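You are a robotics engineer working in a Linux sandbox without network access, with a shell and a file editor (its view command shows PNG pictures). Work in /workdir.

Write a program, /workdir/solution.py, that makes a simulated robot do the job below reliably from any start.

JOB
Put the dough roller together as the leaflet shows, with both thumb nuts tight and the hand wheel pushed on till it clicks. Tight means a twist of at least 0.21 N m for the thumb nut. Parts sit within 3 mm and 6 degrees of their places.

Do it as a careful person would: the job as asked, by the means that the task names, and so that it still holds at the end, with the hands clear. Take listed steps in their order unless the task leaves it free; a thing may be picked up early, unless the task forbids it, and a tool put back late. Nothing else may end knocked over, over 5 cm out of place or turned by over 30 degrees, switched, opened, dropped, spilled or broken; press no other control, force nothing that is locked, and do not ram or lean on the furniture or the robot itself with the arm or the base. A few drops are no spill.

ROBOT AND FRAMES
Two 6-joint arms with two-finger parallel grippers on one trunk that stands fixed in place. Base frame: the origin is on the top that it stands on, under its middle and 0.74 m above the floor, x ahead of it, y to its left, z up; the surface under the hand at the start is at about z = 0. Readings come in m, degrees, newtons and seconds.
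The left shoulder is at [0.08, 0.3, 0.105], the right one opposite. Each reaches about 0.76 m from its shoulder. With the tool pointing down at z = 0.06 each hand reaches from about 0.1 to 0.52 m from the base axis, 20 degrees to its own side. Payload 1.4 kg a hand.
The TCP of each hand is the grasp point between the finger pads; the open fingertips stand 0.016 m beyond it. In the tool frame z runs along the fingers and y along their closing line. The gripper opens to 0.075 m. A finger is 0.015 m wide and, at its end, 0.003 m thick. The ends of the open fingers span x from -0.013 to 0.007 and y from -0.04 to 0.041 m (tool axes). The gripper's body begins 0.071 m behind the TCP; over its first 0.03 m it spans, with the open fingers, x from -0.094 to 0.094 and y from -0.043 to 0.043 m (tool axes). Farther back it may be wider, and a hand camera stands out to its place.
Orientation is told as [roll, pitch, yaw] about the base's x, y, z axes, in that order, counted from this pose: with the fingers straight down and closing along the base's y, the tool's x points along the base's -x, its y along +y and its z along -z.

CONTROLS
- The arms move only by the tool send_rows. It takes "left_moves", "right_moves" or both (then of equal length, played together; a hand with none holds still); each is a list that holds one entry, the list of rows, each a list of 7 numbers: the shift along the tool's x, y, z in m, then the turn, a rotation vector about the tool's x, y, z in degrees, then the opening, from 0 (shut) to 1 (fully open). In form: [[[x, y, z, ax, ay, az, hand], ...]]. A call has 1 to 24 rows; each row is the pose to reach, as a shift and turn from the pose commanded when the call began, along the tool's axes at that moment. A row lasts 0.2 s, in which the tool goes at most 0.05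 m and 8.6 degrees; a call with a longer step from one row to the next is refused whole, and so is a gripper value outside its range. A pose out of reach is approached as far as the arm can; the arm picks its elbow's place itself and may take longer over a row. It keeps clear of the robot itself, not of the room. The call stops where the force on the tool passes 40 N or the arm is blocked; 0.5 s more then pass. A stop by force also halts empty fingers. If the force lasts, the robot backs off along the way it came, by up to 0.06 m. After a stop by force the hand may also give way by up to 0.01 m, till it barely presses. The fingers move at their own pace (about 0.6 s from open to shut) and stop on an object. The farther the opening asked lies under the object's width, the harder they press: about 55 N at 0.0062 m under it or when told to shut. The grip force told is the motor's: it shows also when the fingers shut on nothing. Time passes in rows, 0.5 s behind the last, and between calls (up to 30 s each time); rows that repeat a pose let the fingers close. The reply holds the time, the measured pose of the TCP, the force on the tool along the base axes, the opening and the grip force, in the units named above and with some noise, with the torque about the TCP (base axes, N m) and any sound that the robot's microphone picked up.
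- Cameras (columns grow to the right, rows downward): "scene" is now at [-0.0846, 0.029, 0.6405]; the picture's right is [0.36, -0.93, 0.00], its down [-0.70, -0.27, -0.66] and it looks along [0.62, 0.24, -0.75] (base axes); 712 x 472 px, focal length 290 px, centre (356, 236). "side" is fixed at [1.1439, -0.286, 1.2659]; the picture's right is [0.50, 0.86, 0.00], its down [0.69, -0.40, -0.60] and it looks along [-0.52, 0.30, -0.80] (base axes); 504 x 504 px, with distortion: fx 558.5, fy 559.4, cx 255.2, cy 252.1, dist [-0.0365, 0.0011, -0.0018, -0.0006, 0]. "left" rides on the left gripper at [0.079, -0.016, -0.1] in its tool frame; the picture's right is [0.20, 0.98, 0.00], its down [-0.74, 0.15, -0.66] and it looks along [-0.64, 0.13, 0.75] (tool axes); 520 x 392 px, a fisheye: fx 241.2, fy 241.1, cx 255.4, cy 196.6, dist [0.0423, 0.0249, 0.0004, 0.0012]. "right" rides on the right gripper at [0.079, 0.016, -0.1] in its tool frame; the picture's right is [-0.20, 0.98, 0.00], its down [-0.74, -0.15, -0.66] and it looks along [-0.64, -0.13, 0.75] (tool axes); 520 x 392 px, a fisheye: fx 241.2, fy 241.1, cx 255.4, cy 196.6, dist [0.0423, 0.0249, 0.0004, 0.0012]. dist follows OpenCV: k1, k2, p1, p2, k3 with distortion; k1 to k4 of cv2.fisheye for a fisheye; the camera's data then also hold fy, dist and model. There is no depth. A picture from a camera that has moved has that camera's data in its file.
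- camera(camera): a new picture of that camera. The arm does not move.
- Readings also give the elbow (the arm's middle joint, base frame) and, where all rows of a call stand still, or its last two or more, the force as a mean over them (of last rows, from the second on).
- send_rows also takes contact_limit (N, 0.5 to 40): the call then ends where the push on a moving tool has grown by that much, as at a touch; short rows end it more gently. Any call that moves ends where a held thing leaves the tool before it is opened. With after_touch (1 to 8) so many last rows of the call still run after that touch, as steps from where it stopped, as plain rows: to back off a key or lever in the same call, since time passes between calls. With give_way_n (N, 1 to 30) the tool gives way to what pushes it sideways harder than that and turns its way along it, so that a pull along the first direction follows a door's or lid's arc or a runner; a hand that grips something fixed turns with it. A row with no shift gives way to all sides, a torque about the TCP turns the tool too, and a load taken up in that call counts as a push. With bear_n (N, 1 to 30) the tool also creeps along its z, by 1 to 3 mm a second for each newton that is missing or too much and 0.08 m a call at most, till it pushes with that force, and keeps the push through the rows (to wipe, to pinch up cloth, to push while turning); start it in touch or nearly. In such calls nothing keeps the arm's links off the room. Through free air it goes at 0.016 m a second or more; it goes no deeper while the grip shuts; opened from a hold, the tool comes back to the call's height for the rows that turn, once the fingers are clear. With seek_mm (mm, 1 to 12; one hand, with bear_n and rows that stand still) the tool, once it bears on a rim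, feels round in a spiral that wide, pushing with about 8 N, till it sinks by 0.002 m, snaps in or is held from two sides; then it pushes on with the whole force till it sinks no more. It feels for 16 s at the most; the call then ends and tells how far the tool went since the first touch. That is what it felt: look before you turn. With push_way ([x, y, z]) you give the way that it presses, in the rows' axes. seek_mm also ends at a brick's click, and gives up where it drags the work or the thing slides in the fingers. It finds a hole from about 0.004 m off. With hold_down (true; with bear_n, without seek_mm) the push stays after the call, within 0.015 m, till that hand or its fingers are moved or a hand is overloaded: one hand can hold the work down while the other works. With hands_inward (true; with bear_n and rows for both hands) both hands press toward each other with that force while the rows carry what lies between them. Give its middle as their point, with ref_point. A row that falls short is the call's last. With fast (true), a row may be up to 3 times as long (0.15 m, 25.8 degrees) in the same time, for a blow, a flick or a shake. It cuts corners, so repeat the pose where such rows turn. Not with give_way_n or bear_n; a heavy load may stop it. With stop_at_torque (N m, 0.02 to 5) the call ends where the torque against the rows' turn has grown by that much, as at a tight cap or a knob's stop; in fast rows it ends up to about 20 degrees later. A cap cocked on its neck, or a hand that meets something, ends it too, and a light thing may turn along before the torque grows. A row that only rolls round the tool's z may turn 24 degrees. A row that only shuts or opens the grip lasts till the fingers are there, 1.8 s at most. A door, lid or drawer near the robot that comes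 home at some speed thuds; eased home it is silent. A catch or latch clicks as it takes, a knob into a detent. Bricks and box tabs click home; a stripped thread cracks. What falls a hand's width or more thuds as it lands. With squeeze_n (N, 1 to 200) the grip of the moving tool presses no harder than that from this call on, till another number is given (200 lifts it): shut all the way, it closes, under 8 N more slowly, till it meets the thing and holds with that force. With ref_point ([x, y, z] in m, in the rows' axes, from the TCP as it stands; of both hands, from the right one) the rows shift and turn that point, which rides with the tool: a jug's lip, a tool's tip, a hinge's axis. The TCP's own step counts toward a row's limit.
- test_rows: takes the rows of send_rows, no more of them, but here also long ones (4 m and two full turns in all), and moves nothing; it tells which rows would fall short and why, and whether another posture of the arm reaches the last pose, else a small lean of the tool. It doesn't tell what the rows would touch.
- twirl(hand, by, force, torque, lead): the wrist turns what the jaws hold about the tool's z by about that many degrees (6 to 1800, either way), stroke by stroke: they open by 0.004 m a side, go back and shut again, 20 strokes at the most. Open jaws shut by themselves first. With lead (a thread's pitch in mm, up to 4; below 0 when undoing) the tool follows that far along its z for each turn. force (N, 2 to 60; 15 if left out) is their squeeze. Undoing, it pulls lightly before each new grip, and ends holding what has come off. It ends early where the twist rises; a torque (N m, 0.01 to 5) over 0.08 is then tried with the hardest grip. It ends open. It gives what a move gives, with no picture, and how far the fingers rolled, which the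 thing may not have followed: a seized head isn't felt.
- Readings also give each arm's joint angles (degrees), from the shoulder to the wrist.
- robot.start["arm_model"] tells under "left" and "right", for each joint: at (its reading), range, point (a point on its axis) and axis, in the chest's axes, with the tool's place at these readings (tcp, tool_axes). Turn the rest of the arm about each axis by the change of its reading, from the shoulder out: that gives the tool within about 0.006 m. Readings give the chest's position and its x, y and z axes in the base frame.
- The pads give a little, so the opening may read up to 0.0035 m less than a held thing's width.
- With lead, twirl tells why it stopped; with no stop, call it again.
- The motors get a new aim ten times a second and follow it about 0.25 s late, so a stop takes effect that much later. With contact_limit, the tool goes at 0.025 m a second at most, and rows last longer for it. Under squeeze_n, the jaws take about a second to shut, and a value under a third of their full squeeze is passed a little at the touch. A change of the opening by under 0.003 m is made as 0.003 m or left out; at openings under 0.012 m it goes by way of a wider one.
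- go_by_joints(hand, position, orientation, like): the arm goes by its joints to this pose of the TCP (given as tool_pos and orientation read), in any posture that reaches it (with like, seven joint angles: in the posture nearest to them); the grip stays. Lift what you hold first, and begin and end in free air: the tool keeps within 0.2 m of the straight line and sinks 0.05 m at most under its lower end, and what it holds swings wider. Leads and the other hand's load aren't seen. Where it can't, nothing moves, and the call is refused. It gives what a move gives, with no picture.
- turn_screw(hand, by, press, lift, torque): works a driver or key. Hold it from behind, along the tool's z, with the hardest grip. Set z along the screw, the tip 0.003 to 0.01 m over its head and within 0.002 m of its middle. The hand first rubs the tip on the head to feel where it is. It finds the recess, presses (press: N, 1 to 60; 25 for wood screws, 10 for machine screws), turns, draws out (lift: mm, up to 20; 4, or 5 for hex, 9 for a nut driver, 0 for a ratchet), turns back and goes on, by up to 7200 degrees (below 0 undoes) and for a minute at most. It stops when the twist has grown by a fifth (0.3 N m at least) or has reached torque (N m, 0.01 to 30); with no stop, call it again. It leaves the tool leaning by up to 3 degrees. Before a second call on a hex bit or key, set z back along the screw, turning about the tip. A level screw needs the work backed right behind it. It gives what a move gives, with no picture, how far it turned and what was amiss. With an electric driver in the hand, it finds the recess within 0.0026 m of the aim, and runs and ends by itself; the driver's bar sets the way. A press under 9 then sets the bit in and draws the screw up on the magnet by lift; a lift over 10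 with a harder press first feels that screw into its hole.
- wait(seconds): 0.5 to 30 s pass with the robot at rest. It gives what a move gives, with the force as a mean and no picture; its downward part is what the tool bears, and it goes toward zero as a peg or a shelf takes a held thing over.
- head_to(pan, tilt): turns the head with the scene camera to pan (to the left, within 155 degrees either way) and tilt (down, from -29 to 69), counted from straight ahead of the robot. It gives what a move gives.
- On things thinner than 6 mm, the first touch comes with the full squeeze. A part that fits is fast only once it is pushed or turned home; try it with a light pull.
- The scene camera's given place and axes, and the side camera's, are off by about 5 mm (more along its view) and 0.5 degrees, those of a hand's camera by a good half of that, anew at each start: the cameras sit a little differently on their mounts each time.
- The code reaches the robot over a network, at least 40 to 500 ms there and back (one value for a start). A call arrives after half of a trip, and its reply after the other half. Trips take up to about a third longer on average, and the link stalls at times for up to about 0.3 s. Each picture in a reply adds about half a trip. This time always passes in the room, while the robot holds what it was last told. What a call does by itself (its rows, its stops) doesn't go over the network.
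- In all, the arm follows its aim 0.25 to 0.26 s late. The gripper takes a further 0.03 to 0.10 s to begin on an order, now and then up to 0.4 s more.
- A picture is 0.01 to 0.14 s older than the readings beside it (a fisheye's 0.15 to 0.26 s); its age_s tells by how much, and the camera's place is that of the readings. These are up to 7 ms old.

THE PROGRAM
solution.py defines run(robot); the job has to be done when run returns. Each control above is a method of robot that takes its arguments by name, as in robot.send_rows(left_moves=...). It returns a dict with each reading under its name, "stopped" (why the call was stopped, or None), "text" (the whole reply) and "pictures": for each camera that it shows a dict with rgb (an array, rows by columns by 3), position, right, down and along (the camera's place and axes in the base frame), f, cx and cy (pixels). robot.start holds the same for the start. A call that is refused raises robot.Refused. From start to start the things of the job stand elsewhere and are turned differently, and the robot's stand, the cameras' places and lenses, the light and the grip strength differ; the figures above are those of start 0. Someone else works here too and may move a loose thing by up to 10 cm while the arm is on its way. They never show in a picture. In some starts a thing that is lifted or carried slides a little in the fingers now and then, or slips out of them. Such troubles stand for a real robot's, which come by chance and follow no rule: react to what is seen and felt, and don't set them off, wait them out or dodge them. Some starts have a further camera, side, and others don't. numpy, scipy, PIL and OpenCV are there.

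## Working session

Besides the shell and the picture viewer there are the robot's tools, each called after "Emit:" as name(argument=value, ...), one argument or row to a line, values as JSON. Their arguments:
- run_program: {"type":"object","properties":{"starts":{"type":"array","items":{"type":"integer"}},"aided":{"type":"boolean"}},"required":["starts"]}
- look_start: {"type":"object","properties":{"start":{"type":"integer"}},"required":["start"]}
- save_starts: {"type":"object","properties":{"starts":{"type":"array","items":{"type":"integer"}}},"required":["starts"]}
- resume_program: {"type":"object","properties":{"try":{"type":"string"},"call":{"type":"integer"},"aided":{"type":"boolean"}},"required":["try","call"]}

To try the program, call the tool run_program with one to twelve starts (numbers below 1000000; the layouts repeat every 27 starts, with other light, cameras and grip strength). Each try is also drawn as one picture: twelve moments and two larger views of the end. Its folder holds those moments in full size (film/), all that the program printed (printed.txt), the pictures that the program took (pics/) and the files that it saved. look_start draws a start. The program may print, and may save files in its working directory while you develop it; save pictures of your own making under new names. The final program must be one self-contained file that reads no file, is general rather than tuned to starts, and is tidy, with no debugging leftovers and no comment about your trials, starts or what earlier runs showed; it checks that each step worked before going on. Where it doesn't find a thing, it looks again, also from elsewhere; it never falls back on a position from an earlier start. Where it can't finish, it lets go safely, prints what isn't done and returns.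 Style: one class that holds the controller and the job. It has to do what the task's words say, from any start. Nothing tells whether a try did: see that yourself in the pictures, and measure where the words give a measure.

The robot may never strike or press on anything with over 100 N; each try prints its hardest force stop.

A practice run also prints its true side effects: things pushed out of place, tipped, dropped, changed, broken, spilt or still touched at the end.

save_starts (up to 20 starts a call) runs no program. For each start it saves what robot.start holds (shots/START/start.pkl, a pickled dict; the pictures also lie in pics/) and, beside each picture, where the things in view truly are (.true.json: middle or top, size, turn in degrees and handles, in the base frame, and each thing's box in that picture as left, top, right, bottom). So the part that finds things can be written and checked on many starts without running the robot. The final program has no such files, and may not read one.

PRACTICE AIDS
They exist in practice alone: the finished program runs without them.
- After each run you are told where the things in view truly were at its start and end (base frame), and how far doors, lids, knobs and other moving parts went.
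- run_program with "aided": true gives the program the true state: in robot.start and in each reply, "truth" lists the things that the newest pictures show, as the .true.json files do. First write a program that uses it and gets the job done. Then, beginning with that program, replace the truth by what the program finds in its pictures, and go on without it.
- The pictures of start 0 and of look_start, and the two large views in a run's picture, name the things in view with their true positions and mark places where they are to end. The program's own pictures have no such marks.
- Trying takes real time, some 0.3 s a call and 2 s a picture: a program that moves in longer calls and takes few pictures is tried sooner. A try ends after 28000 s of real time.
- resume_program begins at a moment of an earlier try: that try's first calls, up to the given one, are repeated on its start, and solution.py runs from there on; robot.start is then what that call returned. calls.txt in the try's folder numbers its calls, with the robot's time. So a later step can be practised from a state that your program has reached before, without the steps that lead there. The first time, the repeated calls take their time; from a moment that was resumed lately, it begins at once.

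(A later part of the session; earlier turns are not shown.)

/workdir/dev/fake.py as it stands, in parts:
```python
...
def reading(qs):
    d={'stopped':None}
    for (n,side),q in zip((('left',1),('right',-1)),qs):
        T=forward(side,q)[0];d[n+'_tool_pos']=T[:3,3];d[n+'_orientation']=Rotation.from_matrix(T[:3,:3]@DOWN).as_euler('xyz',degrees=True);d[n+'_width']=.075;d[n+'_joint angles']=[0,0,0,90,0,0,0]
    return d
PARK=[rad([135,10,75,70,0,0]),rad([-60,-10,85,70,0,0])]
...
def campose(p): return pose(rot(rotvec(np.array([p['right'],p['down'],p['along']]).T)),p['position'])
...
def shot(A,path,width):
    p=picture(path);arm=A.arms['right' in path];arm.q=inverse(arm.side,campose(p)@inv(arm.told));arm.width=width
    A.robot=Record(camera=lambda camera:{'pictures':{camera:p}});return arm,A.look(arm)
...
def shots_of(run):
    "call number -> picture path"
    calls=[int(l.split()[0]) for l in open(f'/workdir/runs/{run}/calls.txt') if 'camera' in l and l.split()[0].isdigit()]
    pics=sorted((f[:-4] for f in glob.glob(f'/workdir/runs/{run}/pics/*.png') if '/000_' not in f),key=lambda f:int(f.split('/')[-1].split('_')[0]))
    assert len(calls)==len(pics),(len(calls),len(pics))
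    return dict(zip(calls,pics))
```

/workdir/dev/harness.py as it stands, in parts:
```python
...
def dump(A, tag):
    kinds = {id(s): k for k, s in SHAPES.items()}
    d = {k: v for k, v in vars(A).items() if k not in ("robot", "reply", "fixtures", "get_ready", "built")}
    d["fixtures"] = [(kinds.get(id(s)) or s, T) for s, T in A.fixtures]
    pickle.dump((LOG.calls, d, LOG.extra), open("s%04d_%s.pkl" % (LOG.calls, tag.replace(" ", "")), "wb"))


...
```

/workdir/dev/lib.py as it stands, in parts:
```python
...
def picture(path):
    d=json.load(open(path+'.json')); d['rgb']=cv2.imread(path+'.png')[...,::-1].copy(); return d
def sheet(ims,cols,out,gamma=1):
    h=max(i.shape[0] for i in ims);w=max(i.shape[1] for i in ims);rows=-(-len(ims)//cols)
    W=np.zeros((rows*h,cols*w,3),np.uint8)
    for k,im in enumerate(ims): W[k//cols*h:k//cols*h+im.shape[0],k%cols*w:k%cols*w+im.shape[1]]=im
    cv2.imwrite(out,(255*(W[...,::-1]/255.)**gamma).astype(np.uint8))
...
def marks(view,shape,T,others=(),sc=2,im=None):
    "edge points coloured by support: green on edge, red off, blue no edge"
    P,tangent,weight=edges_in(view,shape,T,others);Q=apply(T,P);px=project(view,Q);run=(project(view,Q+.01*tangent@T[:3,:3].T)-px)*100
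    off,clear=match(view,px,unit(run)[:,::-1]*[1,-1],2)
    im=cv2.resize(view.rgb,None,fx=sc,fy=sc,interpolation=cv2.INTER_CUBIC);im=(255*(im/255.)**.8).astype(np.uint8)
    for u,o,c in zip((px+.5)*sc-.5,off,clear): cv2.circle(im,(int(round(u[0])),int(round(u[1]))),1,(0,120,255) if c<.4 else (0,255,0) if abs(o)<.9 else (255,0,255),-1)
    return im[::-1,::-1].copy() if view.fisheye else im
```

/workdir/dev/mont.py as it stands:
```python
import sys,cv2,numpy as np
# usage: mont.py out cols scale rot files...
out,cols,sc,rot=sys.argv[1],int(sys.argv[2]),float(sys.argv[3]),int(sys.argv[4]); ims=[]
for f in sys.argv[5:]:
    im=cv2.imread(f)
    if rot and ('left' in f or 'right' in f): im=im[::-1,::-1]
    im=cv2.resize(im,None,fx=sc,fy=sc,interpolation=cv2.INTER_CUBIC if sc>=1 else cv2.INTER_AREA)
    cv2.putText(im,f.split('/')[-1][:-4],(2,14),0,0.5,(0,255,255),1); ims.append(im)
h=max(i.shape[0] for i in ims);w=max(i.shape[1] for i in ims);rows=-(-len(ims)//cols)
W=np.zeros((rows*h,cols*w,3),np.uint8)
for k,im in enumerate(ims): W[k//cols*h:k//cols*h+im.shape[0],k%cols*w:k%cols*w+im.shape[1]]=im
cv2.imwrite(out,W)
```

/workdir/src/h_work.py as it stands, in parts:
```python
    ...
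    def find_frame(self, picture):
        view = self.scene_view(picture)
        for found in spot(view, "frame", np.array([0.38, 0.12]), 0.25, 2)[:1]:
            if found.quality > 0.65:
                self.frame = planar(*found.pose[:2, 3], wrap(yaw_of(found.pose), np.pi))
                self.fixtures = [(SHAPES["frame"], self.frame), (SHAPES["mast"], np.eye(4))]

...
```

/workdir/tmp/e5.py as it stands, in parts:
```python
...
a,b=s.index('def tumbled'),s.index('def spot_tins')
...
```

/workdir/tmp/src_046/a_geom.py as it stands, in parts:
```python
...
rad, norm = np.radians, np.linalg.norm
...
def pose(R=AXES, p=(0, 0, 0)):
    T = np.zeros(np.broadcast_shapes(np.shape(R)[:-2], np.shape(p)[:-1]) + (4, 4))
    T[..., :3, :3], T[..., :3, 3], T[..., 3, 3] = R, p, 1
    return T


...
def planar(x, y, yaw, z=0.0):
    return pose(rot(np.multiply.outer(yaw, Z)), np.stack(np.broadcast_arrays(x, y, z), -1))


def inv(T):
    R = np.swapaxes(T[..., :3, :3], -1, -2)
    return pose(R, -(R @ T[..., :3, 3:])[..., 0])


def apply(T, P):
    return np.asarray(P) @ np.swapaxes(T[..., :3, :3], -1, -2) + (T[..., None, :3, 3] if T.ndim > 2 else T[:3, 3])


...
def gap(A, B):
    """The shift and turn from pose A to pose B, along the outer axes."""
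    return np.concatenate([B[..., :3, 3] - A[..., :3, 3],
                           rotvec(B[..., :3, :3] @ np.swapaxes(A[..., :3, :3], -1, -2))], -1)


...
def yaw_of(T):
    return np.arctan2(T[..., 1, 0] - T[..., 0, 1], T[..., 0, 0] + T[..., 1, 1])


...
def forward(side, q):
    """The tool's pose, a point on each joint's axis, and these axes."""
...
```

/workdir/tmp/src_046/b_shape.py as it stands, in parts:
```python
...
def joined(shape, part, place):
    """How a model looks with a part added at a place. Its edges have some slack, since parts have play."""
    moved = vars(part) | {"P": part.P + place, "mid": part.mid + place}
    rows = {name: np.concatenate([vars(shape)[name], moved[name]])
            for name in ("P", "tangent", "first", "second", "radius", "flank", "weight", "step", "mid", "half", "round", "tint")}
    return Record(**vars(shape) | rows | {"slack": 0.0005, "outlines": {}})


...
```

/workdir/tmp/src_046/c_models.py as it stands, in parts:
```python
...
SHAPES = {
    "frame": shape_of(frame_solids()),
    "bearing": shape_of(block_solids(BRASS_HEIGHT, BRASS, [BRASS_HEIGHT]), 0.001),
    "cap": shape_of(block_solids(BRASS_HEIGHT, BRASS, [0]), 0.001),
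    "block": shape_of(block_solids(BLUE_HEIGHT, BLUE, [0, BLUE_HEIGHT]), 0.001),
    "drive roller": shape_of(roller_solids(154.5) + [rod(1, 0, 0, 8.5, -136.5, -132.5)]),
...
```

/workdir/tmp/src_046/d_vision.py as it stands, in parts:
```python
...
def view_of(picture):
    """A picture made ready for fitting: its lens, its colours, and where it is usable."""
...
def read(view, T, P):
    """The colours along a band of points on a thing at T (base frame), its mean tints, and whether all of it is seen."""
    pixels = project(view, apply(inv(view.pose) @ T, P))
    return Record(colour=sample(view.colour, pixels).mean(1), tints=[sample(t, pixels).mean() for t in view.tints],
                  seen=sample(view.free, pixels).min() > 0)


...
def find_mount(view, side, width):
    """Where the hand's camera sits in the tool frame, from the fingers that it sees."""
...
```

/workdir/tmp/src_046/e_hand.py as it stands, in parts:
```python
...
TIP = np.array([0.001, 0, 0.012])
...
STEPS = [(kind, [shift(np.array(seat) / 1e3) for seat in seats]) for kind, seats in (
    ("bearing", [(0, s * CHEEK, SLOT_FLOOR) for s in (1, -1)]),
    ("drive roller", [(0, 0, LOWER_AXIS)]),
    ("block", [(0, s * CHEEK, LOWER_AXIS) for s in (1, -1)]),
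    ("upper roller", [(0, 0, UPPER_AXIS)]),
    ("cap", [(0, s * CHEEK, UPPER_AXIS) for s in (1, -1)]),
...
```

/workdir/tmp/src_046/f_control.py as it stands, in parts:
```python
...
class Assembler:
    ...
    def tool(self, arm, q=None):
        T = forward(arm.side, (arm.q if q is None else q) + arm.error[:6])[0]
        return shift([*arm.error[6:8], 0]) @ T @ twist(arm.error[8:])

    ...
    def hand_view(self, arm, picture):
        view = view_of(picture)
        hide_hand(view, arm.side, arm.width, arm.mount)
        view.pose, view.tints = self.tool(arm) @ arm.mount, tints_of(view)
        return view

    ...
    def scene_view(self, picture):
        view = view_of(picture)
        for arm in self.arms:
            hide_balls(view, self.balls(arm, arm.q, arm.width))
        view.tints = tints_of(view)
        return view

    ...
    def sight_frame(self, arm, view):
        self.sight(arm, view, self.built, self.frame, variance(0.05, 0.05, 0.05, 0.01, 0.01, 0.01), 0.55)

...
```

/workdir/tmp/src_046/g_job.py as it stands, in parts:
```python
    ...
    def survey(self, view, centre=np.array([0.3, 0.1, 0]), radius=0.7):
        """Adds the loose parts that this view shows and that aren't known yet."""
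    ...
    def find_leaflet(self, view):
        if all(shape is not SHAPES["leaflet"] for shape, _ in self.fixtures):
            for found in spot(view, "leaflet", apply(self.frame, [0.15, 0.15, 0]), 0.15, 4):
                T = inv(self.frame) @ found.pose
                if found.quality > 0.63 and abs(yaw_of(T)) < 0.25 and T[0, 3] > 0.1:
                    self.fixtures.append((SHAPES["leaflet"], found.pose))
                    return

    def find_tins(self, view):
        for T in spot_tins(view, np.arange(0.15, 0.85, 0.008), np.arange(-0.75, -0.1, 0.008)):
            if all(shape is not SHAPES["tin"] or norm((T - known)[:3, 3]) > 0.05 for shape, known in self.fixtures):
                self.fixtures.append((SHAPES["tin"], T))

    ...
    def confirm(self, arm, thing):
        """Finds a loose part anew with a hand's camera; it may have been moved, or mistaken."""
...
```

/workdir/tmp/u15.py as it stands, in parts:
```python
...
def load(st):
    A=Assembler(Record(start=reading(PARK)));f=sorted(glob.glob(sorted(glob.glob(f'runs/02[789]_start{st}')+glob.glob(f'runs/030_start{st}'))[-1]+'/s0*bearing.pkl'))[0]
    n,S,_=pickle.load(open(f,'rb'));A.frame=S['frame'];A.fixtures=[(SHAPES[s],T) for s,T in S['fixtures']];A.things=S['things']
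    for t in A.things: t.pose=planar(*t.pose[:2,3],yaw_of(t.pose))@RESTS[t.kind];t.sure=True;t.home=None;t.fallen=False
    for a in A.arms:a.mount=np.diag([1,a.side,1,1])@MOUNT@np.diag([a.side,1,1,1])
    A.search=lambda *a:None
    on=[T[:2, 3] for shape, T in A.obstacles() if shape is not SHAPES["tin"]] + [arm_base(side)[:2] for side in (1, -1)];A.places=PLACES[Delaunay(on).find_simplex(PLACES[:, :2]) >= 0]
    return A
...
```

View /workdir/tmp/m.png

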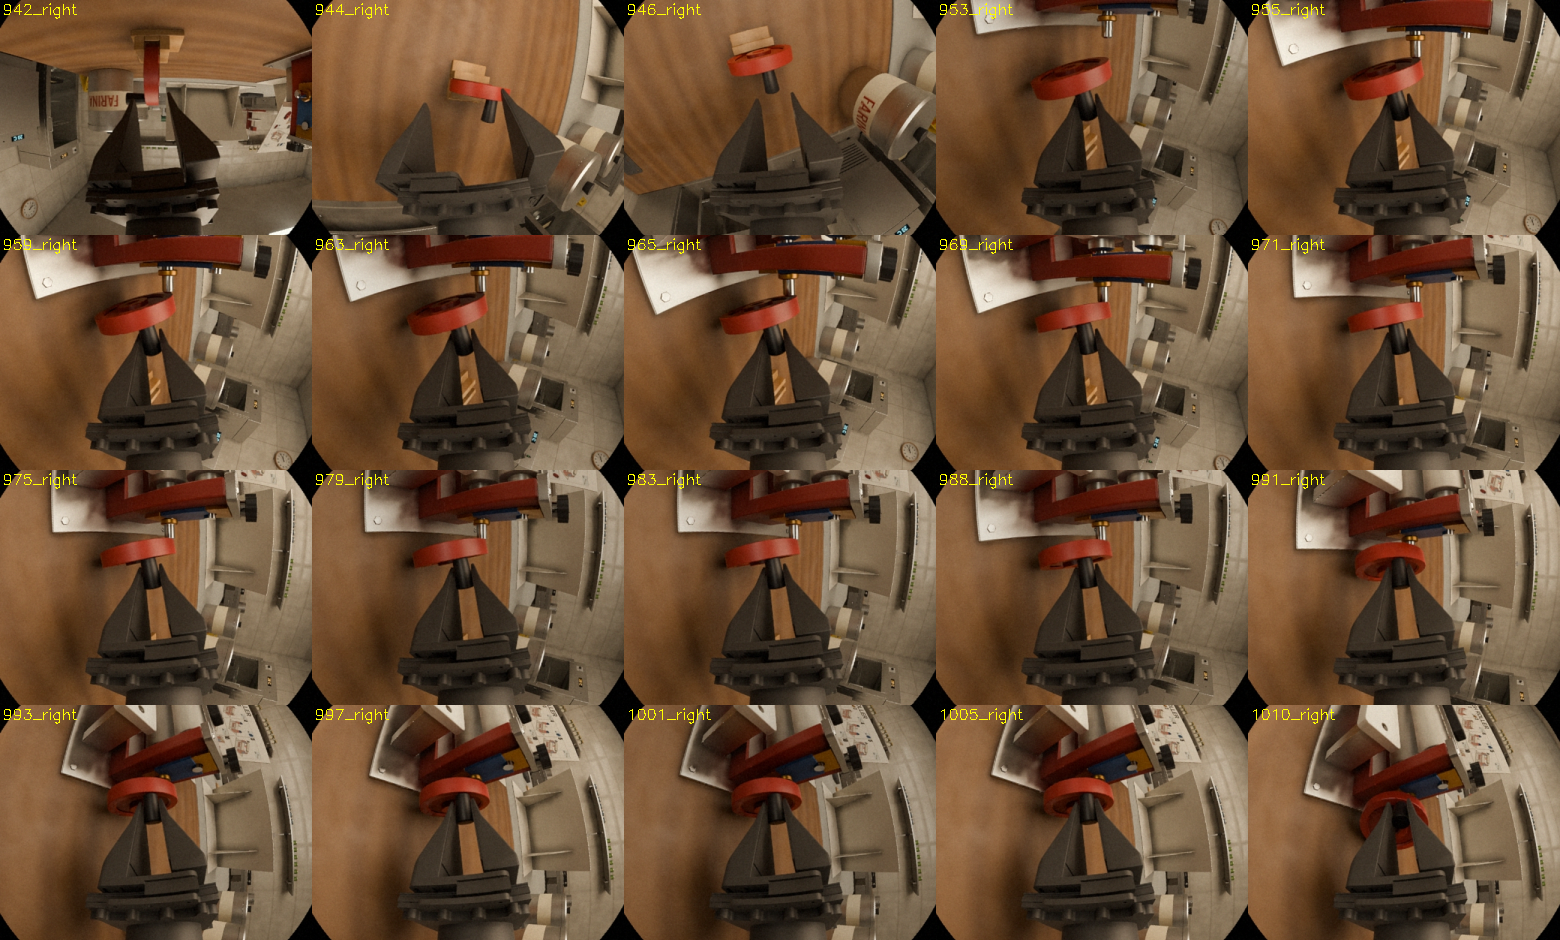

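```bash
cd /workdir/runs/046_start145/pics; python3 /workdir/dev/mont.py /workdir/tmp/m.png 5 0.6 0 $(ls *.png | sort -n | awk -F_ '$1>=1010 && $1<1085'); python3 /workdir/dev/mont.py /workdir/tmp/m2.png 1 2 1 942_right.png; cat 942_right.json; cd /workdir; cat dev/lib.py dev/fake.py; sed -n 1,58p dev/harness.py
```

```text
{"position": [0.2708, -0.2114, 0.087], "right": [0.0672, 0.9975, 0.0232], "down": [-0.0882, -0.0172, 0.996], "along": [0.9938, -0.0689, 0.0868], "f": 241.2, "cx": 255.4, "cy": 196.6, "fy": 241.1, "dist": [0.0423, 0.0249, 0.0004, 0.0012], "model": "fisheye", "age_s": 0.196}import glob,json,pickle,sys,time
import os
_s=''.join(open(_f).read() for _f in sorted(glob.glob('/workdir/src/*.py')));open('/workdir/tmp/all.py','w').write(_s);exec(compile(_s,'/workdir/tmp/all.py','exec'))
np.set_printoptions(suppress=True,linewidth=170,precision=4)
def picture(path):
    d=json.load(open(path+'.json')); d['rgb']=cv2.imread(path+'.png')[...,::-1].copy(); return d
def sheet(ims,cols,out,gamma=1):
    h=max(i.shape[0] for i in ims);w=max(i.shape[1] for i in ims);rows=-(-len(ims)//cols)
    W=np.zeros((rows*h,cols*w,3),np.uint8)
    for k,im in enumerate(ims): W[k//cols*h:k//cols*h+im.shape[0],k%cols*w:k%cols*w+im.shape[1]]=im
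    cv2.imwrite(out,(255*(W[...,::-1]/255.)**gamma).astype(np.uint8))
COLS=[(0,255,0),(0,255,255),(255,0,255),(255,255,0)]
def draw(view,items,sc=2,crop=None,occ=True):
    "items: (shape, pose in camera frame)"
    im=cv2.resize(view.rgb,None,fx=sc,fy=sc,interpolation=cv2.INTER_CUBIC);im=(255*(im/255.)**.8).astype(np.uint8);us=[]
    for k,(sh,T) in enumerate(items):
        P=edges_in(view,sh,T,[it for j,it in enumerate(items) if j!=k] if occ else ())[0]
        if not len(P): us.append(np.zeros((0,2)));continue
        uv=project(view,apply(T,P));us.append(uv)
        for u in (uv+.5)*sc-.5: cv2.circle(im,(int(round(u[0])),int(round(u[1]))),0 if sc<4 else 1,COLS[k%4],-1)
    if crop is not None and len(us[0]):
        lo=np.maximum((us[0].min(0)-crop)*sc,0).astype(int);hi=((us[0].max(0)+crop)*sc).astype(int);im=im[lo[1]:hi[1],lo[0]:hi[0]]
    return im[::-1,::-1].copy() if view.fisheye else im
def tintim(v):
    C=np.array([[0,0,0],[255,255,255],[255,0,0],[0,80,255],[0,200,0],[255,200,0]]);im=np.clip(np.tensordot(v.tints,C,(0,0)),0,255).astype(np.uint8);im[v.free==0]//=4;im[v.free==0]+=40
    return im[::-1,::-1].copy() if v.fisheye else im
def scenes(st): return [f[:-4] for f in sorted(glob.glob(glob.glob(f'/workdir/runs/00[789]_start{st}/pics')[0]+'/*scene.png'))]
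def marks(view,shape,T,others=(),sc=2,im=None):
    "edge points coloured by support: green on edge, red off, blue no edge"
    P,tangent,weight=edges_in(view,shape,T,others);Q=apply(T,P);px=project(view,Q);run=(project(view,Q+.01*tangent@T[:3,:3].T)-px)*100
    off,clear=match(view,px,unit(run)[:,::-1]*[1,-1],2)
    im=cv2.resize(view.rgb,None,fx=sc,fy=sc,interpolation=cv2.INTER_CUBIC);im=(255*(im/255.)**.8).astype(np.uint8)
    for u,o,c in zip((px+.5)*sc-.5,off,clear): cv2.circle(im,(int(round(u[0])),int(round(u[1]))),1,(0,120,255) if c<.4 else (0,255,0) if abs(o)<.9 else (255,0,255),-1)
    return im[::-1,::-1].copy() if view.fisheye else im
exec(open('/workdir/dev/lib.py').read())
def reading(qs):
    d={'stopped':None}
    for (n,side),q in zip((('left',1),('right',-1)),qs):
        T=forward(side,q)[0];d[n+'_tool_pos']=T[:3,3];d[n+'_orientation']=Rotation.from_matrix(T[:3,:3]@DOWN).as_euler('xyz',degrees=True);d[n+'_width']=.075;d[n+'_joint angles']=[0,0,0,90,0,0,0]
    return d
PARK=[rad([135,10,75,70,0,0]),rad([-60,-10,85,70,0,0])]
def world(st):
    A=Assembler(Record(start=reading(PARK)));ps=[picture(f) for f in scenes(st)[-3:]]
    f=A.find_frame(ps[0]);vs=[A.scene_view(p) for p in ps];l=A.find_leaflet(vs[0])
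    for v in (vs[1],vs[0],vs[2]): A.survey(v)
    return A,vs,f,l
def campose(p): return pose(rot(rotvec(np.array([p['right'],p['down'],p['along']]).T)),p['position'])
def replay010():
    d=pickle.load(open('/workdir/shots/0/start.pkl','rb'));A=Assembler(Record(start=d));A.find_frame(d['pictures']['scene'])
    for arm in A.arms:
        arm.told=inv(forward(arm.side,arm.q)[0])@campose(d['pictures'][arm.name]);arm.mount=find_mount(view_of(d['pictures'][arm.name]),arm.side,.075)[0]
    return A
def shot(A,path,width):
    p=picture(path);arm=A.arms['right' in path];arm.q=inverse(arm.side,campose(p)@inv(arm.told));arm.width=width
    A.robot=Record(camera=lambda camera:{'pictures':{camera:p}});return arm,A.look(arm)
def state(f):
    A=Assembler(Record(start=reading(PARK)));n,d,extra=pickle.load(open(glob.glob(f)[0],'rb'))
    d["fixtures"] = [(SHAPES[s] if isinstance(s, str) else s, T) for s, T in d["fixtures"]];vars(A).update(d);[vars(t).setdefault("fallen",False) for t in A.things+A.fitted];return A,extra
def shots_of(run):
    "call number -> picture path"
    calls=[int(l.split()[0]) for l in open(f'/workdir/runs/{run}/calls.txt') if 'camera' in l and l.split()[0].isdigit()]
    pics=sorted((f[:-4] for f in glob.glob(f'/workdir/runs/{run}/pics/*.png') if '/000_' not in f),key=lambda f:int(f.split('/')[-1].split('_')[0]))
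    assert len(calls)==len(pics),(len(calls),len(pics))
    return dict(zip(calls,pics))


# ================= dev harness
import pickle, base64, time, traceback, functools
np.set_printoptions(suppress=True, linewidth=200, precision=2)
MMDEG = np.array([1e3] * 3 + [180 / np.pi] * 3)
LOG = Record(calls=0, depth=0, view=None, drawn=[], t0=time.time(), parts=0, A=None, extra=None, texts=[], fits=[], plays=False, screwing=False, file=open('log.txt', 'w'))
COLS = [(0, 255, 0), (0, 255, 255), (255, 0, 255), (255, 255, 0)]


def say(*a):
    print("%4d" % LOG.calls + "  " * LOG.depth, *a, flush=True, file=LOG.file)
    if a[0] in ("END", "LOST", "STOPPED", "TEXT", "tighten", "HUNT", "PUSH"):
        print("%4d" % LOG.calls, *a, flush=True)


class Counted:
    def __init__(self, robot):
        self.r, self.start, self.Refused = robot, robot.start, robot.Refused

    def __getattr__(self, name):
        def call(**k):
            out = getattr(self.r, name)(**k)
            LOG.calls += 1
            if out.get("clock", 0) > CAP:
                raise KeyboardInterrupt
            if out.get("stopped"):
                say("STOPPED", name, out["stopped"])
            if "out of reach" in out.get("text", ""):
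                say("REACH", [l for l in out["text"].splitlines() if "out of reach" in l])
            for l in out.get("text", "").splitlines():
                if l.strip() and "joints allow" not in l and "out of reach" not in l and not l.startswith(("clock", "left_", "right_", "chest", "head pan", "stops so far", "hardest press")) and name != "camera" and not l.startswith("stopped"):
                    say("TEXT", name, l[:200])
                    LOG.texts.append(l)
            return out
        return call


def overlay(view, shape, T, col):
    if LOG.view is not view.rgb:
        LOG.view, LOG.im = view.rgb, cv2.resize(view.rgb, None, fx=2, fy=2, interpolation=cv2.INTER_CUBIC)
    P = edges_in(view, shape, T)[0]
    if len(P):
        for u in (project(view, apply(T, P)) + .5) * 2 - .5:
            cv2.circle(LOG.im, (int(round(u[0])), int(round(u[1]))), 0, COLS[col], -1)
    cv2.imwrite("o%04d.jpg" % LOG.calls, (LOG.im[::-1, ::-1] if view.fisheye else LOG.im)[..., ::-1], [1, 88])


def traced(name, before=None, after=None):
    f = getattr(Assembler, name)

    def g(self, *a, **k):
        memo = before(self, *a, **k) if before else None
        LOG.depth += 1
        try:
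            out = f(self, *a, **k)
        finally:
            LOG.depth -= 1
```

View /workdir/tmp/m.png

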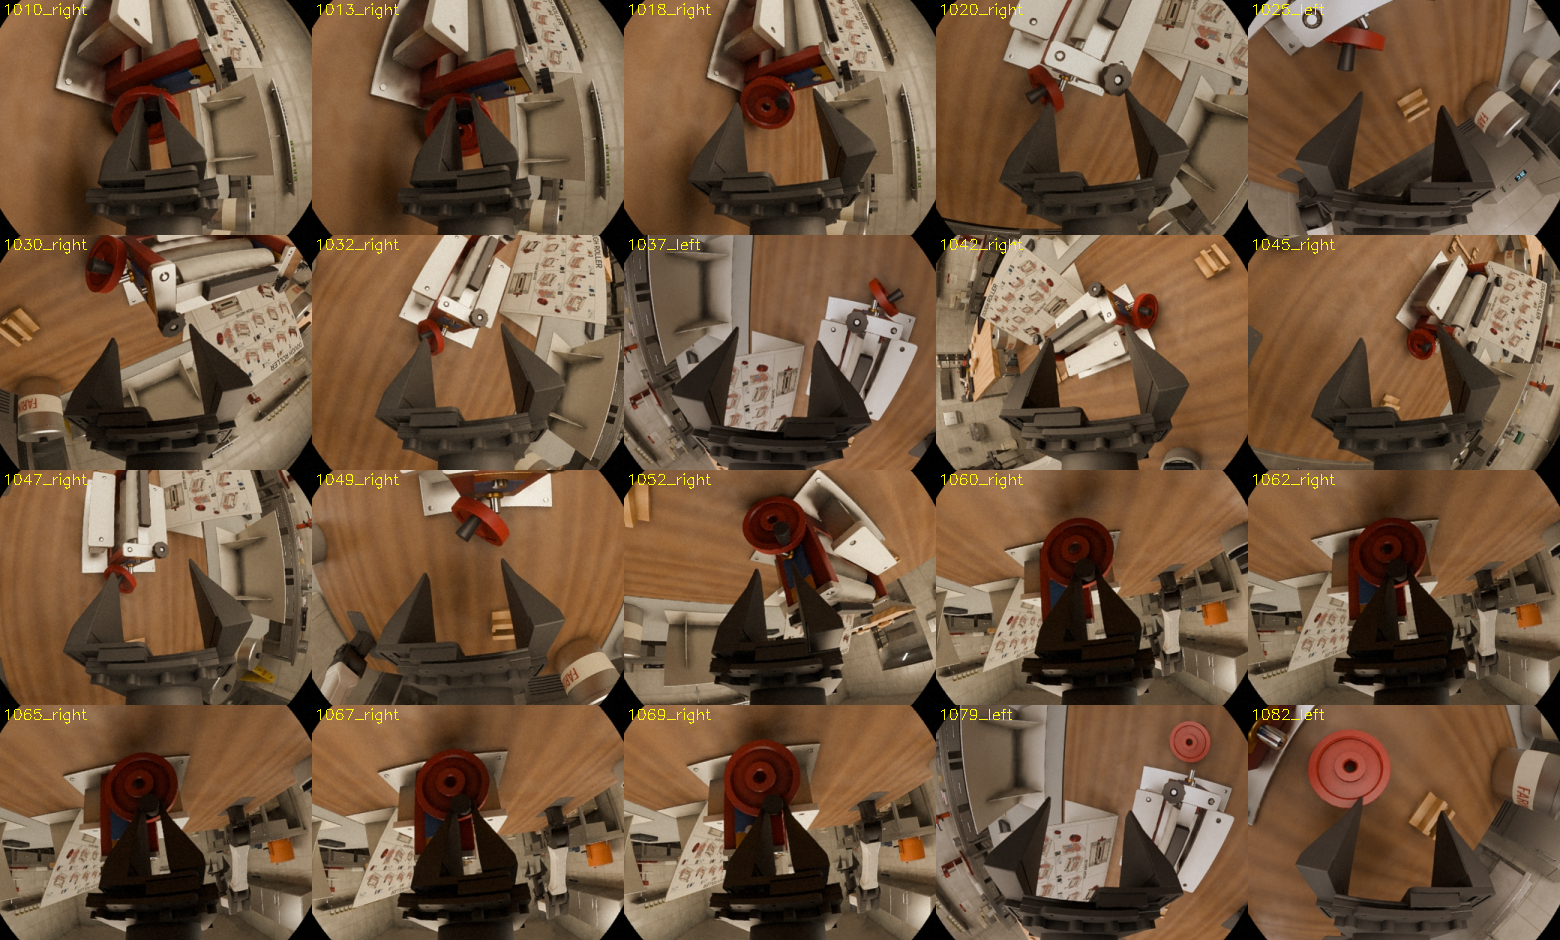

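View /workdir/tmp/m2.png

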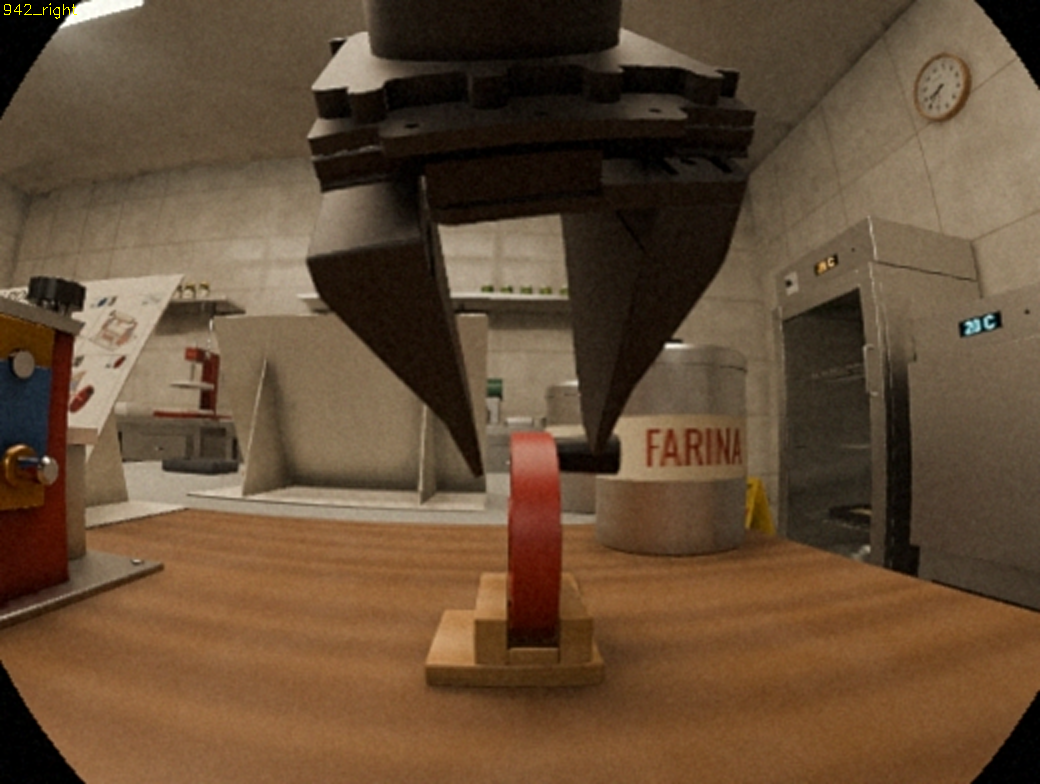

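Emit:
save_starts(
  starts=[145],
)

```text
shots/145: start.pkl, 
```

```bash
cd /workdir; grep -h "sight right wheel\|sight left wheel" runs/03[2-8]_start*/log.txt runs/045*/log.txt | awk '{print $6, $8}' | sort -n | awk '{printf "%s/%s ", $1,$2}'; echo; grep -A12 "===== wheel" runs/037_start91/log.txt | cut -c1-200
```

```text
0.08/57 0.34/64 0.60/198 0.61/194 0.61/206 0.65/228 0.65/231 0.65/236 0.66/213 0.68/254 0.69/232 0.70/252 0.71/224 0.71/255 0.71/258 0.72/243 0.72/254 0.73/244 0.73/248 0.73/249 0.73/257 0.73/329 0.74/234 0.74/245 0.75/262 0.76/123 0.76/249 0.77/272 0.77/317 0.78/215 0.78/222 0.78/250 0.79/247 0.79/262 0.80/132 0.80/133 0.80/213 0.80/250 0.80/267 0.80/289 0.82/236 0.82/251 0.82/261 0.82/280 0.83/266 0.83/278 0.84/273 0.84/275 0.84/276 0.84/282 0.85/136 0.85/240 0.85/242 0.85/282 0.85/311 0.86/274 0.86/281 0.87/275 0.87/290 0.88/248 0.88/295 
 706 ===== wheel [   0. -147.   70.] clock 1603.0 real 2729
 706   chose merit -1.1 reach -0.0 in 0.1 s
 706   pick right wheel at [ 458.94 -224.99   52.  ] yaw 1 merit -1.11 z [ 0.77  0.   -0.64] up [0. 0. 1.] stop None
 706       route right 2 to [ 16. -10. 129.  13. -11.  13.]
 708       sight right wheel q 0.72 n 254 [ 4.    1.2  -0.23 -0.05  0.01  0.21] err [-0.2   0.42 -0.37 -1.13  0.01 -3.6 ] [-4.43  0.22] [-0.31 -0.05 -0.51  0.   -0.01  0.  ]
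 708     confirm True wheel True [ 462.94 -223.79   51.77] up [-0. -0.  1.]
 710     trim True [ 3.08 -1.43  1.49  0.26 -0.36 -0.24] -> [-0.32 -2.15 -1.41 -0.06  0.66 -0.3 ]
 711     trim False [ 2.36  0.83  0.44 -0.04  0.16  0.08] -> [ 2.36  0.83  0.44 -0.04  0.16  0.08]
 713   picked True F [ 0. -1. -2.] w 15.8
 713   put_in
 713       route right 1 to [ 52.   6. 138. -25. -45.  25.]
 715     held q 0.81 n 136 [-0.7   0.65  1.01 -0.8  -0.2  -0.4 ]
 715     sight right built q 0.73 n 589 [-0.03  0.01  0.01  0.    0.   -0.  ] err [-0.06  0.31 -0.14 -1.26  0.02 -3.54] [-3.43 -0.79] [ 1.69 -1.33  0.77 -0.53 -0.49 -0.17]
```

```bash
cd /workdir; grep -l "===== wheel" runs/*/log.txt | wc -l; grep "LOST" runs/02[6-9]*/log.txt runs/03[0-38]*/log.txt runs/037*/log.txt runs/045*/log.txt | awk '{print $1,$3,$4,$5}' | sed 's/log.txt://' | awk '{print $3,$4}' | sed 's/\[.*//' | sort | uniq -c | sort -rn | head -20; grep "LOST wheel" runs/*/log.txt | cut -c1-160; echo; grep -c "pick .* wheel" runs/0[2-4]*/log.txt | grep -v ":[01]$"; echo; grep -h "pick .* wheel" runs/03[2-8]*/log.txt runs/045*/log.txt | sed 's/ up .*//' | awk '{$1="";print}' | sed 's/.*pick //' | sort -t' ' -k1 | awk '{print}' | cut -c1-110 | awk -F'merit' '{split($2,a," "); if (a[1]<-2) print}'; cat dev/s_drop.py | head -50
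```

```text
73
      7 block w
      6 plate w
      6 bearing w
      5 cap w
      4 drive roller
      3 bridge w
      1 nut w

runs/033_start77/log.txt:2
runs/037_start100/log.txt:2
runs/037_start104/log.txt:2
runs/037_start106/log.txt:2

left wheel at [ 190.14 -118.93 52. ] yaw -10 merit -4.49 z [ 0. -0.34 -0.94]
left wheel at [ 190.17 -122.48 52. ] yaw -8 merit -4.49 z [ 0. -0.34 -0.94]
left wheel at [ 194.04 -116.04 52. ] yaw -8 merit -4.49 z [ 0. -0.34 -0.94]
right wheel at [ 274.3 -224.49 52. ] yaw -10 merit -2.24 z [ 0.71 0. -0.71]
right wheel at [ 376.11 -202.06 51.25] yaw 10 merit -4.83 z [ 0.31 0.42 -0.85]

# dev only: opens the fingers in mid-carry, to exercise the recovery; nuts aren't screwed, no wheel
DROP = Record(armed=False, left=0, rng=None, odds={"bearing": .45, "block": .45, "cap": .45, "bridge": 1, "plate": 1})
def b_fit(A, kind, seat):
    if DROP.rng is None:
        DROP.rng = np.random.default_rng(int(abs(A.robot.start["left_tool_pos"][0]) * 1e4 + abs(A.robot.start["right_tool_pos"][1]) * 1e7))
    if kind == "wheel":
        raise KeyboardInterrupt
    DROP.armed = DROP.rng.random() < DROP.odds.get(kind, 0)
traced("fit_part", b_fit)
Assembler.screw = lambda A, thing, seat: None
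_follow = Assembler.follow
_travel = Assembler.travel
def d_travel(A, arm, goal):
    if DROP.armed and arm.held:
        DROP.armed = False
        other = A.arms[arm is A.arms[0]]
        path = [arm.q] + A.route(arm, np.clip(goal, LOW, HIGH))
        u = DROP.rng.uniform(0.25, 1.1) * (len(path) - 1)
        k = min(int(u), len(path) - 2)
        A.follow(arm, path[1:k + 1] + [path[k] + min(u - k, 1) * (path[k + 1] - path[k])], pause=1)
        held, arm.held = arm.held, None
        A.set_fingers(arm, held.width + 0.006)
        arm.held = held
        LOG.extra = (arm.name, np.eye(4))
        say("TEXT", "DROP", held.kind, (A.tool(arm) @ held.grip)[:3, 3] * 1e3, "in frame", (inv(A.frame) @ A.tool(arm) @ held.grip)[:3, 3] * 1e3)
        dump(A, "drop")
        A.set_fingers(arm, 0)
    return _travel(A, arm, goal)
Assembler.travel = d_travel
```

```bash
cd /workdir; cat > tmp/c1.py <<'EOF'
exec(open('dev/fake.py').read())
d=pickle.load(open('shots/145/start.pkl','rb'));A=Assembler(Record(start=d));A.find_frame(d['pictures']['scene'])
for arm in A.arms:
    arm.told=inv(forward(arm.side,arm.q)[0])@campose(d['pictures'][arm.name]);arm.mount=find_mount(view_of(d['pictures'][arm.name]),arm.side,.075)
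    A.sight_frame(arm,A.hand_view(arm,d['pictures'][arm.name]))
R='runs/046_start145/pics/'
pics=sorted((f[:-4] for f in glob.glob(R+'*.png') if '/000_' not in f),key=lambda f:int(f.split('/')[-1].split('_')[0]))
print(pics[:4])
A.arms[0].q=rad([145,45,25,80,0,0]);A.arms[1].q=rad([-130,20,62,80,0,0])
for p in pics[:3]:
    if 'scene' in p:
        v=A.scene_view(picture(p));A.find_leaflet(v);A.find_tins(v);A.survey(v)
A.things=[t for t in A.things if t.kind=='wheel'];w=A.things[0];print(w.pose[:3,3],np.degrees(yaw_of(w.pose)),A.frame[:3,3])
pickle.dump({k:v for k,v in vars(A).items() if k not in('robot','reply')},open('tmp/a145.pkl','wb'))
for n in (185,189):
    arm,v=shot(A,R+f'{n}_right',.04);A.sight_frame(arm,v);print(np.degrees(arm.error[:6]),arm.error[6:8])
_seek=seek
def seek(*a,**k):
    global F;F=_seek(*a,**k);print('q',F.quality,F.support,gap(a[2],F.pose)*1e3);return F
arm,v=shot(A,R+'942_right',.032)
print(A.confirm(arm,w),w.pose[:3,3],np.degrees(yaw_of(w.pose)))
sheet([marks(v,SHAPES['wheel'],F.pose,sc=4)[700:1450,750:1400]],1,'tmp/m.png')
EOF
python3 tmp/c1.py
```

```text
['runs/046_start145/pics/013_scene', 'runs/046_start145/pics/015_scene', 'runs/046_start145/pics/021_right', 'runs/046_start145/pics/031_left']
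[ 0.4674 -0.2184  0.052 ] 1.0428539781849109 [0.4158 0.1496 0.    ]
[ 1.1987 -0.6604 -0.2334 -0.9719  0.1358 -1.4377] [-0.0023  0.0009]
[ 1.1987 -0.6604 -0.2334 -0.9719  0.1358 -1.4377] [-0.0023  0.0009]
q 0.7505891553238052 197.4127528629122 [  5.5158   4.9878  -0.8098  -9.4722 -13.1619  21.1479]
True [ 0.4671 -0.2158  0.0522] 0.6884537505716277
```

View /workdir/tmp/m.png

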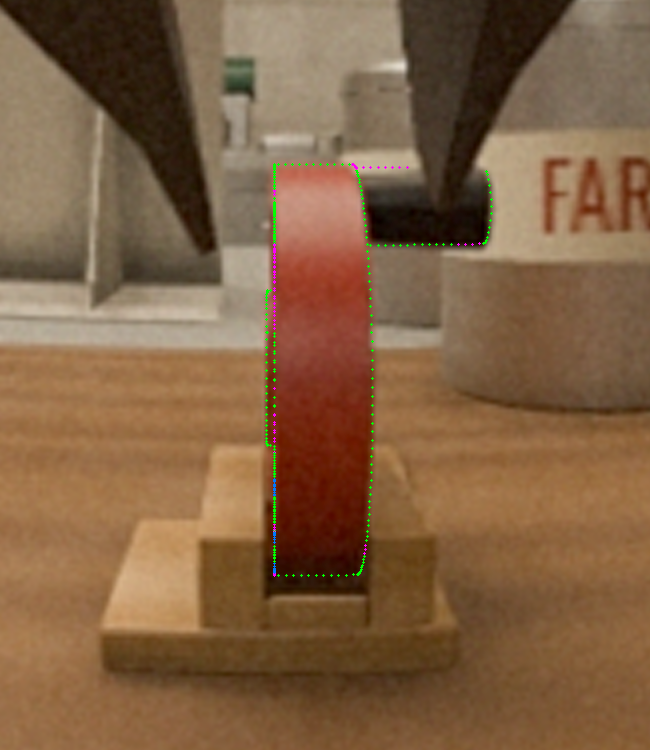

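```bash
cd /workdir; cat > tmp/c2.py <<'EOF'
exec(open('dev/fake.py').read())
import copy
S=shots_of('046_start145');n=[k for k,v in S.items() if '/942_' in v][0]
print(''.join(open('runs/046_start145/calls.txt').readlines()[n-6:n+12]))
R='runs/046_start145/pics/'
_seek=seek
def seek(*a,**k):
    global F;F=_seek(*a,**k);return F
def fresh():
    A=Assembler(Record(start=reading(PARK)));vars(A).update(pickle.load(open('tmp/a145.pkl','rb')));return A
rng=np.random.default_rng(0)
for k in range(25):
    A=fresh();w=A.things[0];w.pose=w.pose@planar(*rng.normal(size=2)*.003,rad(rng.normal()*1.5));A.arms[1].error[:6]+=rad(rng.normal(size=6)*.3)
    arm,v=shot(A,R+'942_right',.032+rng.normal()*.001);ok=A.confirm(arm,w)
    print(ok,'%.2f'%F.quality,F.pose[:3,3]*1e3)
EOF
python3 tmp/c2.py
```

```text
870 1949.5 s camera
871 1955.9 s send_rows
872 1958.1 s send_rows
873 1963.5 s send_rows
874 1964.8 s send_rows
875 1965.0 s camera
876 1970.2 s send_rows
877 1970.3 s camera
878 1973.8 s send_rows
879 1974.0 s camera
880 1976.4 s send_rows
881 1978.4 s send_rows
882 1980.8 s send_rows
883 1982.1 s send_rows
884 1984.5 s send_rows
885 1988.6 s send_rows
886 1988.8 s camera
887 1992.3 s send_rows

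True 0.75 [ -1.2818 -59.4283 193.4403]
True 0.73 [ -1.3665 -59.4057 193.4015]
True 0.76 [  0.3184 -58.7093 184.8118]
True 0.75 [ -1.3397 -59.3703 193.3055]
True 0.75 [ -1.3071 -59.3628 193.3028]
True 0.72 [ -2.3582 -60.2961 203.1717]
True 0.75 [ -1.2355 -59.4014 193.3624]
True 0.72 [ -1.3647 -59.3557 193.2879]
True 0.73 [  0.309  -58.765  185.0173]
True 0.79 [ -1.2579 -59.3732 193.3616]
True 0.74 [  0.2907 -58.7312 184.8947]
True 0.77 [ -1.3158 -59.3935 193.4506]
True 0.74 [ -1.3435 -59.415  193.478 ]
True 0.70 [  0.3644 -58.685  184.7358]
True 0.77 [ -1.4379 -59.3869 193.4622]
True 0.75 [  0.3114 -58.707  184.7893]
True 0.75 [ -1.2921 -59.4237 193.5527]
True 0.76 [ -1.1642 -59.4308 193.2598]
True 0.71 [  0.3281 -58.7028 184.791 ]
True 0.72 [  0.3147 -58.6276 184.4921]
True 0.74 [  0.3141 -58.6884 184.7423]
True 0.75 [  0.2999 -58.7736 185.029 ]
True 0.73 [  0.3336 -58.7656 185.0221]
True 0.73 [  0.2761 -58.7084 184.7901]
True 0.72 [  0.3276 -58.7733 185.04  ]
```

```bash
cd /workdir; cat > tmp/c3.py <<'EOF'
exec(open('dev/fake.py').read())
R='runs/046_start145/pics/'
_seek=seek
def seek(*a,**k):
    global F;F=_seek(*a,**k);return F
A=Assembler(Record(start=reading(PARK)));vars(A).update(pickle.load(open('tmp/a145.pkl','rb')))
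print([(len(s.P),T[:3,3]) for s,T in A.fixtures])
w=A.things[0]
for kind,seats in STEPS[:-1]:
    for s in seats[:1 if kind=='plate' else 2]: A.built=joined(A.built,SHAPES[kind],s[:3,3])
for n in (863,865,867,870,872,874,877,879,881,884,887,889,891,900):
    arm,v=shot(A,R+f'{n}_right',.055 if n<900 else .075);A.sight_frame(arm,v);print(n,'%.2f'%F.quality,np.degrees(arm.error[:6]),arm.error[6:8]*1e3)
arm,v=shot(A,R+'942_right',.032);print('q',np.degrees(arm.q),'tip',apply(inv(w.pose)@A.tool(arm),TIP)*1e3,(inv(w.pose)@A.tool(arm))[:3,:3])
print(A.confirm(arm,w),F.quality,F.support,w.pose[:3,3],np.degrees(yaw_of(w.pose)))
for n,wd in((944,.075),(946,.032)):
    arm,v=shot(A,R+f'{n}_right',wd);print('q',np.degrees(arm.q),'tip',apply(inv(w.pose)@A.tool(arm),TIP)*1e3,(inv(w.pose)@A.tool(arm))[:3,:3])
    print(A.confirm(arm,w),F.quality,F.support,w.pose[:3,3],np.degrees(yaw_of(w.pose)))
EOF
python3 tmp/c3.py; ls runs/046_start145/pics/*scene.png
```

```text
[(4632, array([0.4158, 0.1496, 0.    ])), (46, array([0., 0., 0.])), (549, array([ 0.7002, -0.3522,  0.0005])), (549, array([ 0.4237, -0.7079,  0.0002])), (492, array([0.555 , 0.3749, 0.0042]))]
863 0.00 [ 1.1987 -0.6604 -0.2334 -0.9719  0.1358 -1.4377] [-2.3374  0.9309]
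865 0.00 [ 1.1987 -0.6604 -0.2334 -0.9719  0.1358 -1.4377] [-2.3374  0.9309]
867 0.00 [ 1.1987 -0.6604 -0.2334 -0.9719  0.1358 -1.4377] [-2.3374  0.9309]
870 0.88 [ 0.1824 -0.5567  0.0898 -1.6151  0.8029 -2.5792] [-4.4678  3.8555]
872 0.00 [ 0.1824 -0.5567  0.0898 -1.6151  0.8029 -2.5792] [-4.4678  3.8555]
874 0.00 [ 0.1824 -0.5567  0.0898 -1.6151  0.8029 -2.5792] [-4.4678  3.8555]
877 0.00 [ 0.1824 -0.5567  0.0898 -1.6151  0.8029 -2.5792] [-4.4678  3.8555]
879 0.00 [ 0.1824 -0.5567  0.0898 -1.6151  0.8029 -2.5792] [-4.4678  3.8555]
881 0.79 [-0.0546 -0.381   0.2006 -1.7964  1.1566 -2.9104] [-5.3179  2.3917]
884 0.00 [-0.0546 -0.381   0.2006 -1.7964  1.1566 -2.9104] [-5.3179  2.3917]
887 0.00 [-0.0546 -0.381   0.2006 -1.7964  1.1566 -2.9104] [-5.3179  2.3917]
889 0.00 [-0.0546 -0.381   0.2006 -1.7964  1.1566 -2.9104] [-5.3179  2.3917]
891 0.00 [-0.0546 -0.381   0.2006 -1.7964  1.1566 -2.9104] [-5.3179  2.3917]
900 0.71 [-0.227  -0.0818  0.7441 -1.8893  1.1717 -3.3752] [-2.9354  3.4145]
q [ 21.721  -14.4114 138.5596   4.6257 -19.6327   5.0047] tip [-59.3267   1.9379  31.3036] [[-0.5883 -0.0781  0.8048]
 [-0.1901  0.9808 -0.0437]
 [-0.786  -0.1787 -0.5919]]
True 0.7455268680305762 221.4892106767119 [ 0.4656 -0.2187  0.0514] 1.0793092838486813
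q [-8.0607 14.267  99.8776 55.6684 27.7871 59.7363] tip [-44.5891 -11.8117  49.9105] [[-0.4955  0.8322  0.2486]
 [ 0.8216  0.3562  0.4451]
 [ 0.2819  0.4249 -0.8603]]
True 0.8116368198354792 194.42798216924479 [ 0.4626 -0.2167  0.0513] 2.2015984502384334
q [-1.8679 15.0672 89.0673 61.9092  5.1752 88.7767] tip [ -3.0941 -31.3129  67.089 ] [[-0.033   0.9601  0.2776]
 [ 0.996   0.0087  0.0885]
 [ 0.0825  0.2794 -0.9566]]
True 0.851733916402417 308.88882334602374 [ 0.4628 -0.2163  0.0509] 2.279842472336322
runs/046_start145/pics/000_scene.png
runs/046_start145/pics/013_scene.png
runs/046_start145/pics/015_scene.png
runs/046_start145/pics/1195_scene.png
runs/046_start145/pics/1197_scene.png
runs/046_start145/pics/1202_scene.png
runs/046_start145/pics/1349_scene.png
runs/046_start145/pics/1351_scene.png
runs/046_start145/pics/1356_scene.png
runs/046_start145/pics/1414_scene.png
runs/046_start145/pics/1416_scene.png
runs/046_start145/pics/1421_scene.png
runs/046_start145/pics/1457_scene.png
runs/046_start145/pics/1459_scene.png
runs/046_start145/pics/1465_scene.png
```

```bash
cd /workdir/runs/046_start145/pics; python3 /workdir/dev/mont.py /workdir/tmp/m.png 6 0.5 1 $(ls *.png | sort -n | awk -F_ '$1>=838 && $1<940')
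```

```text
(no output)
```

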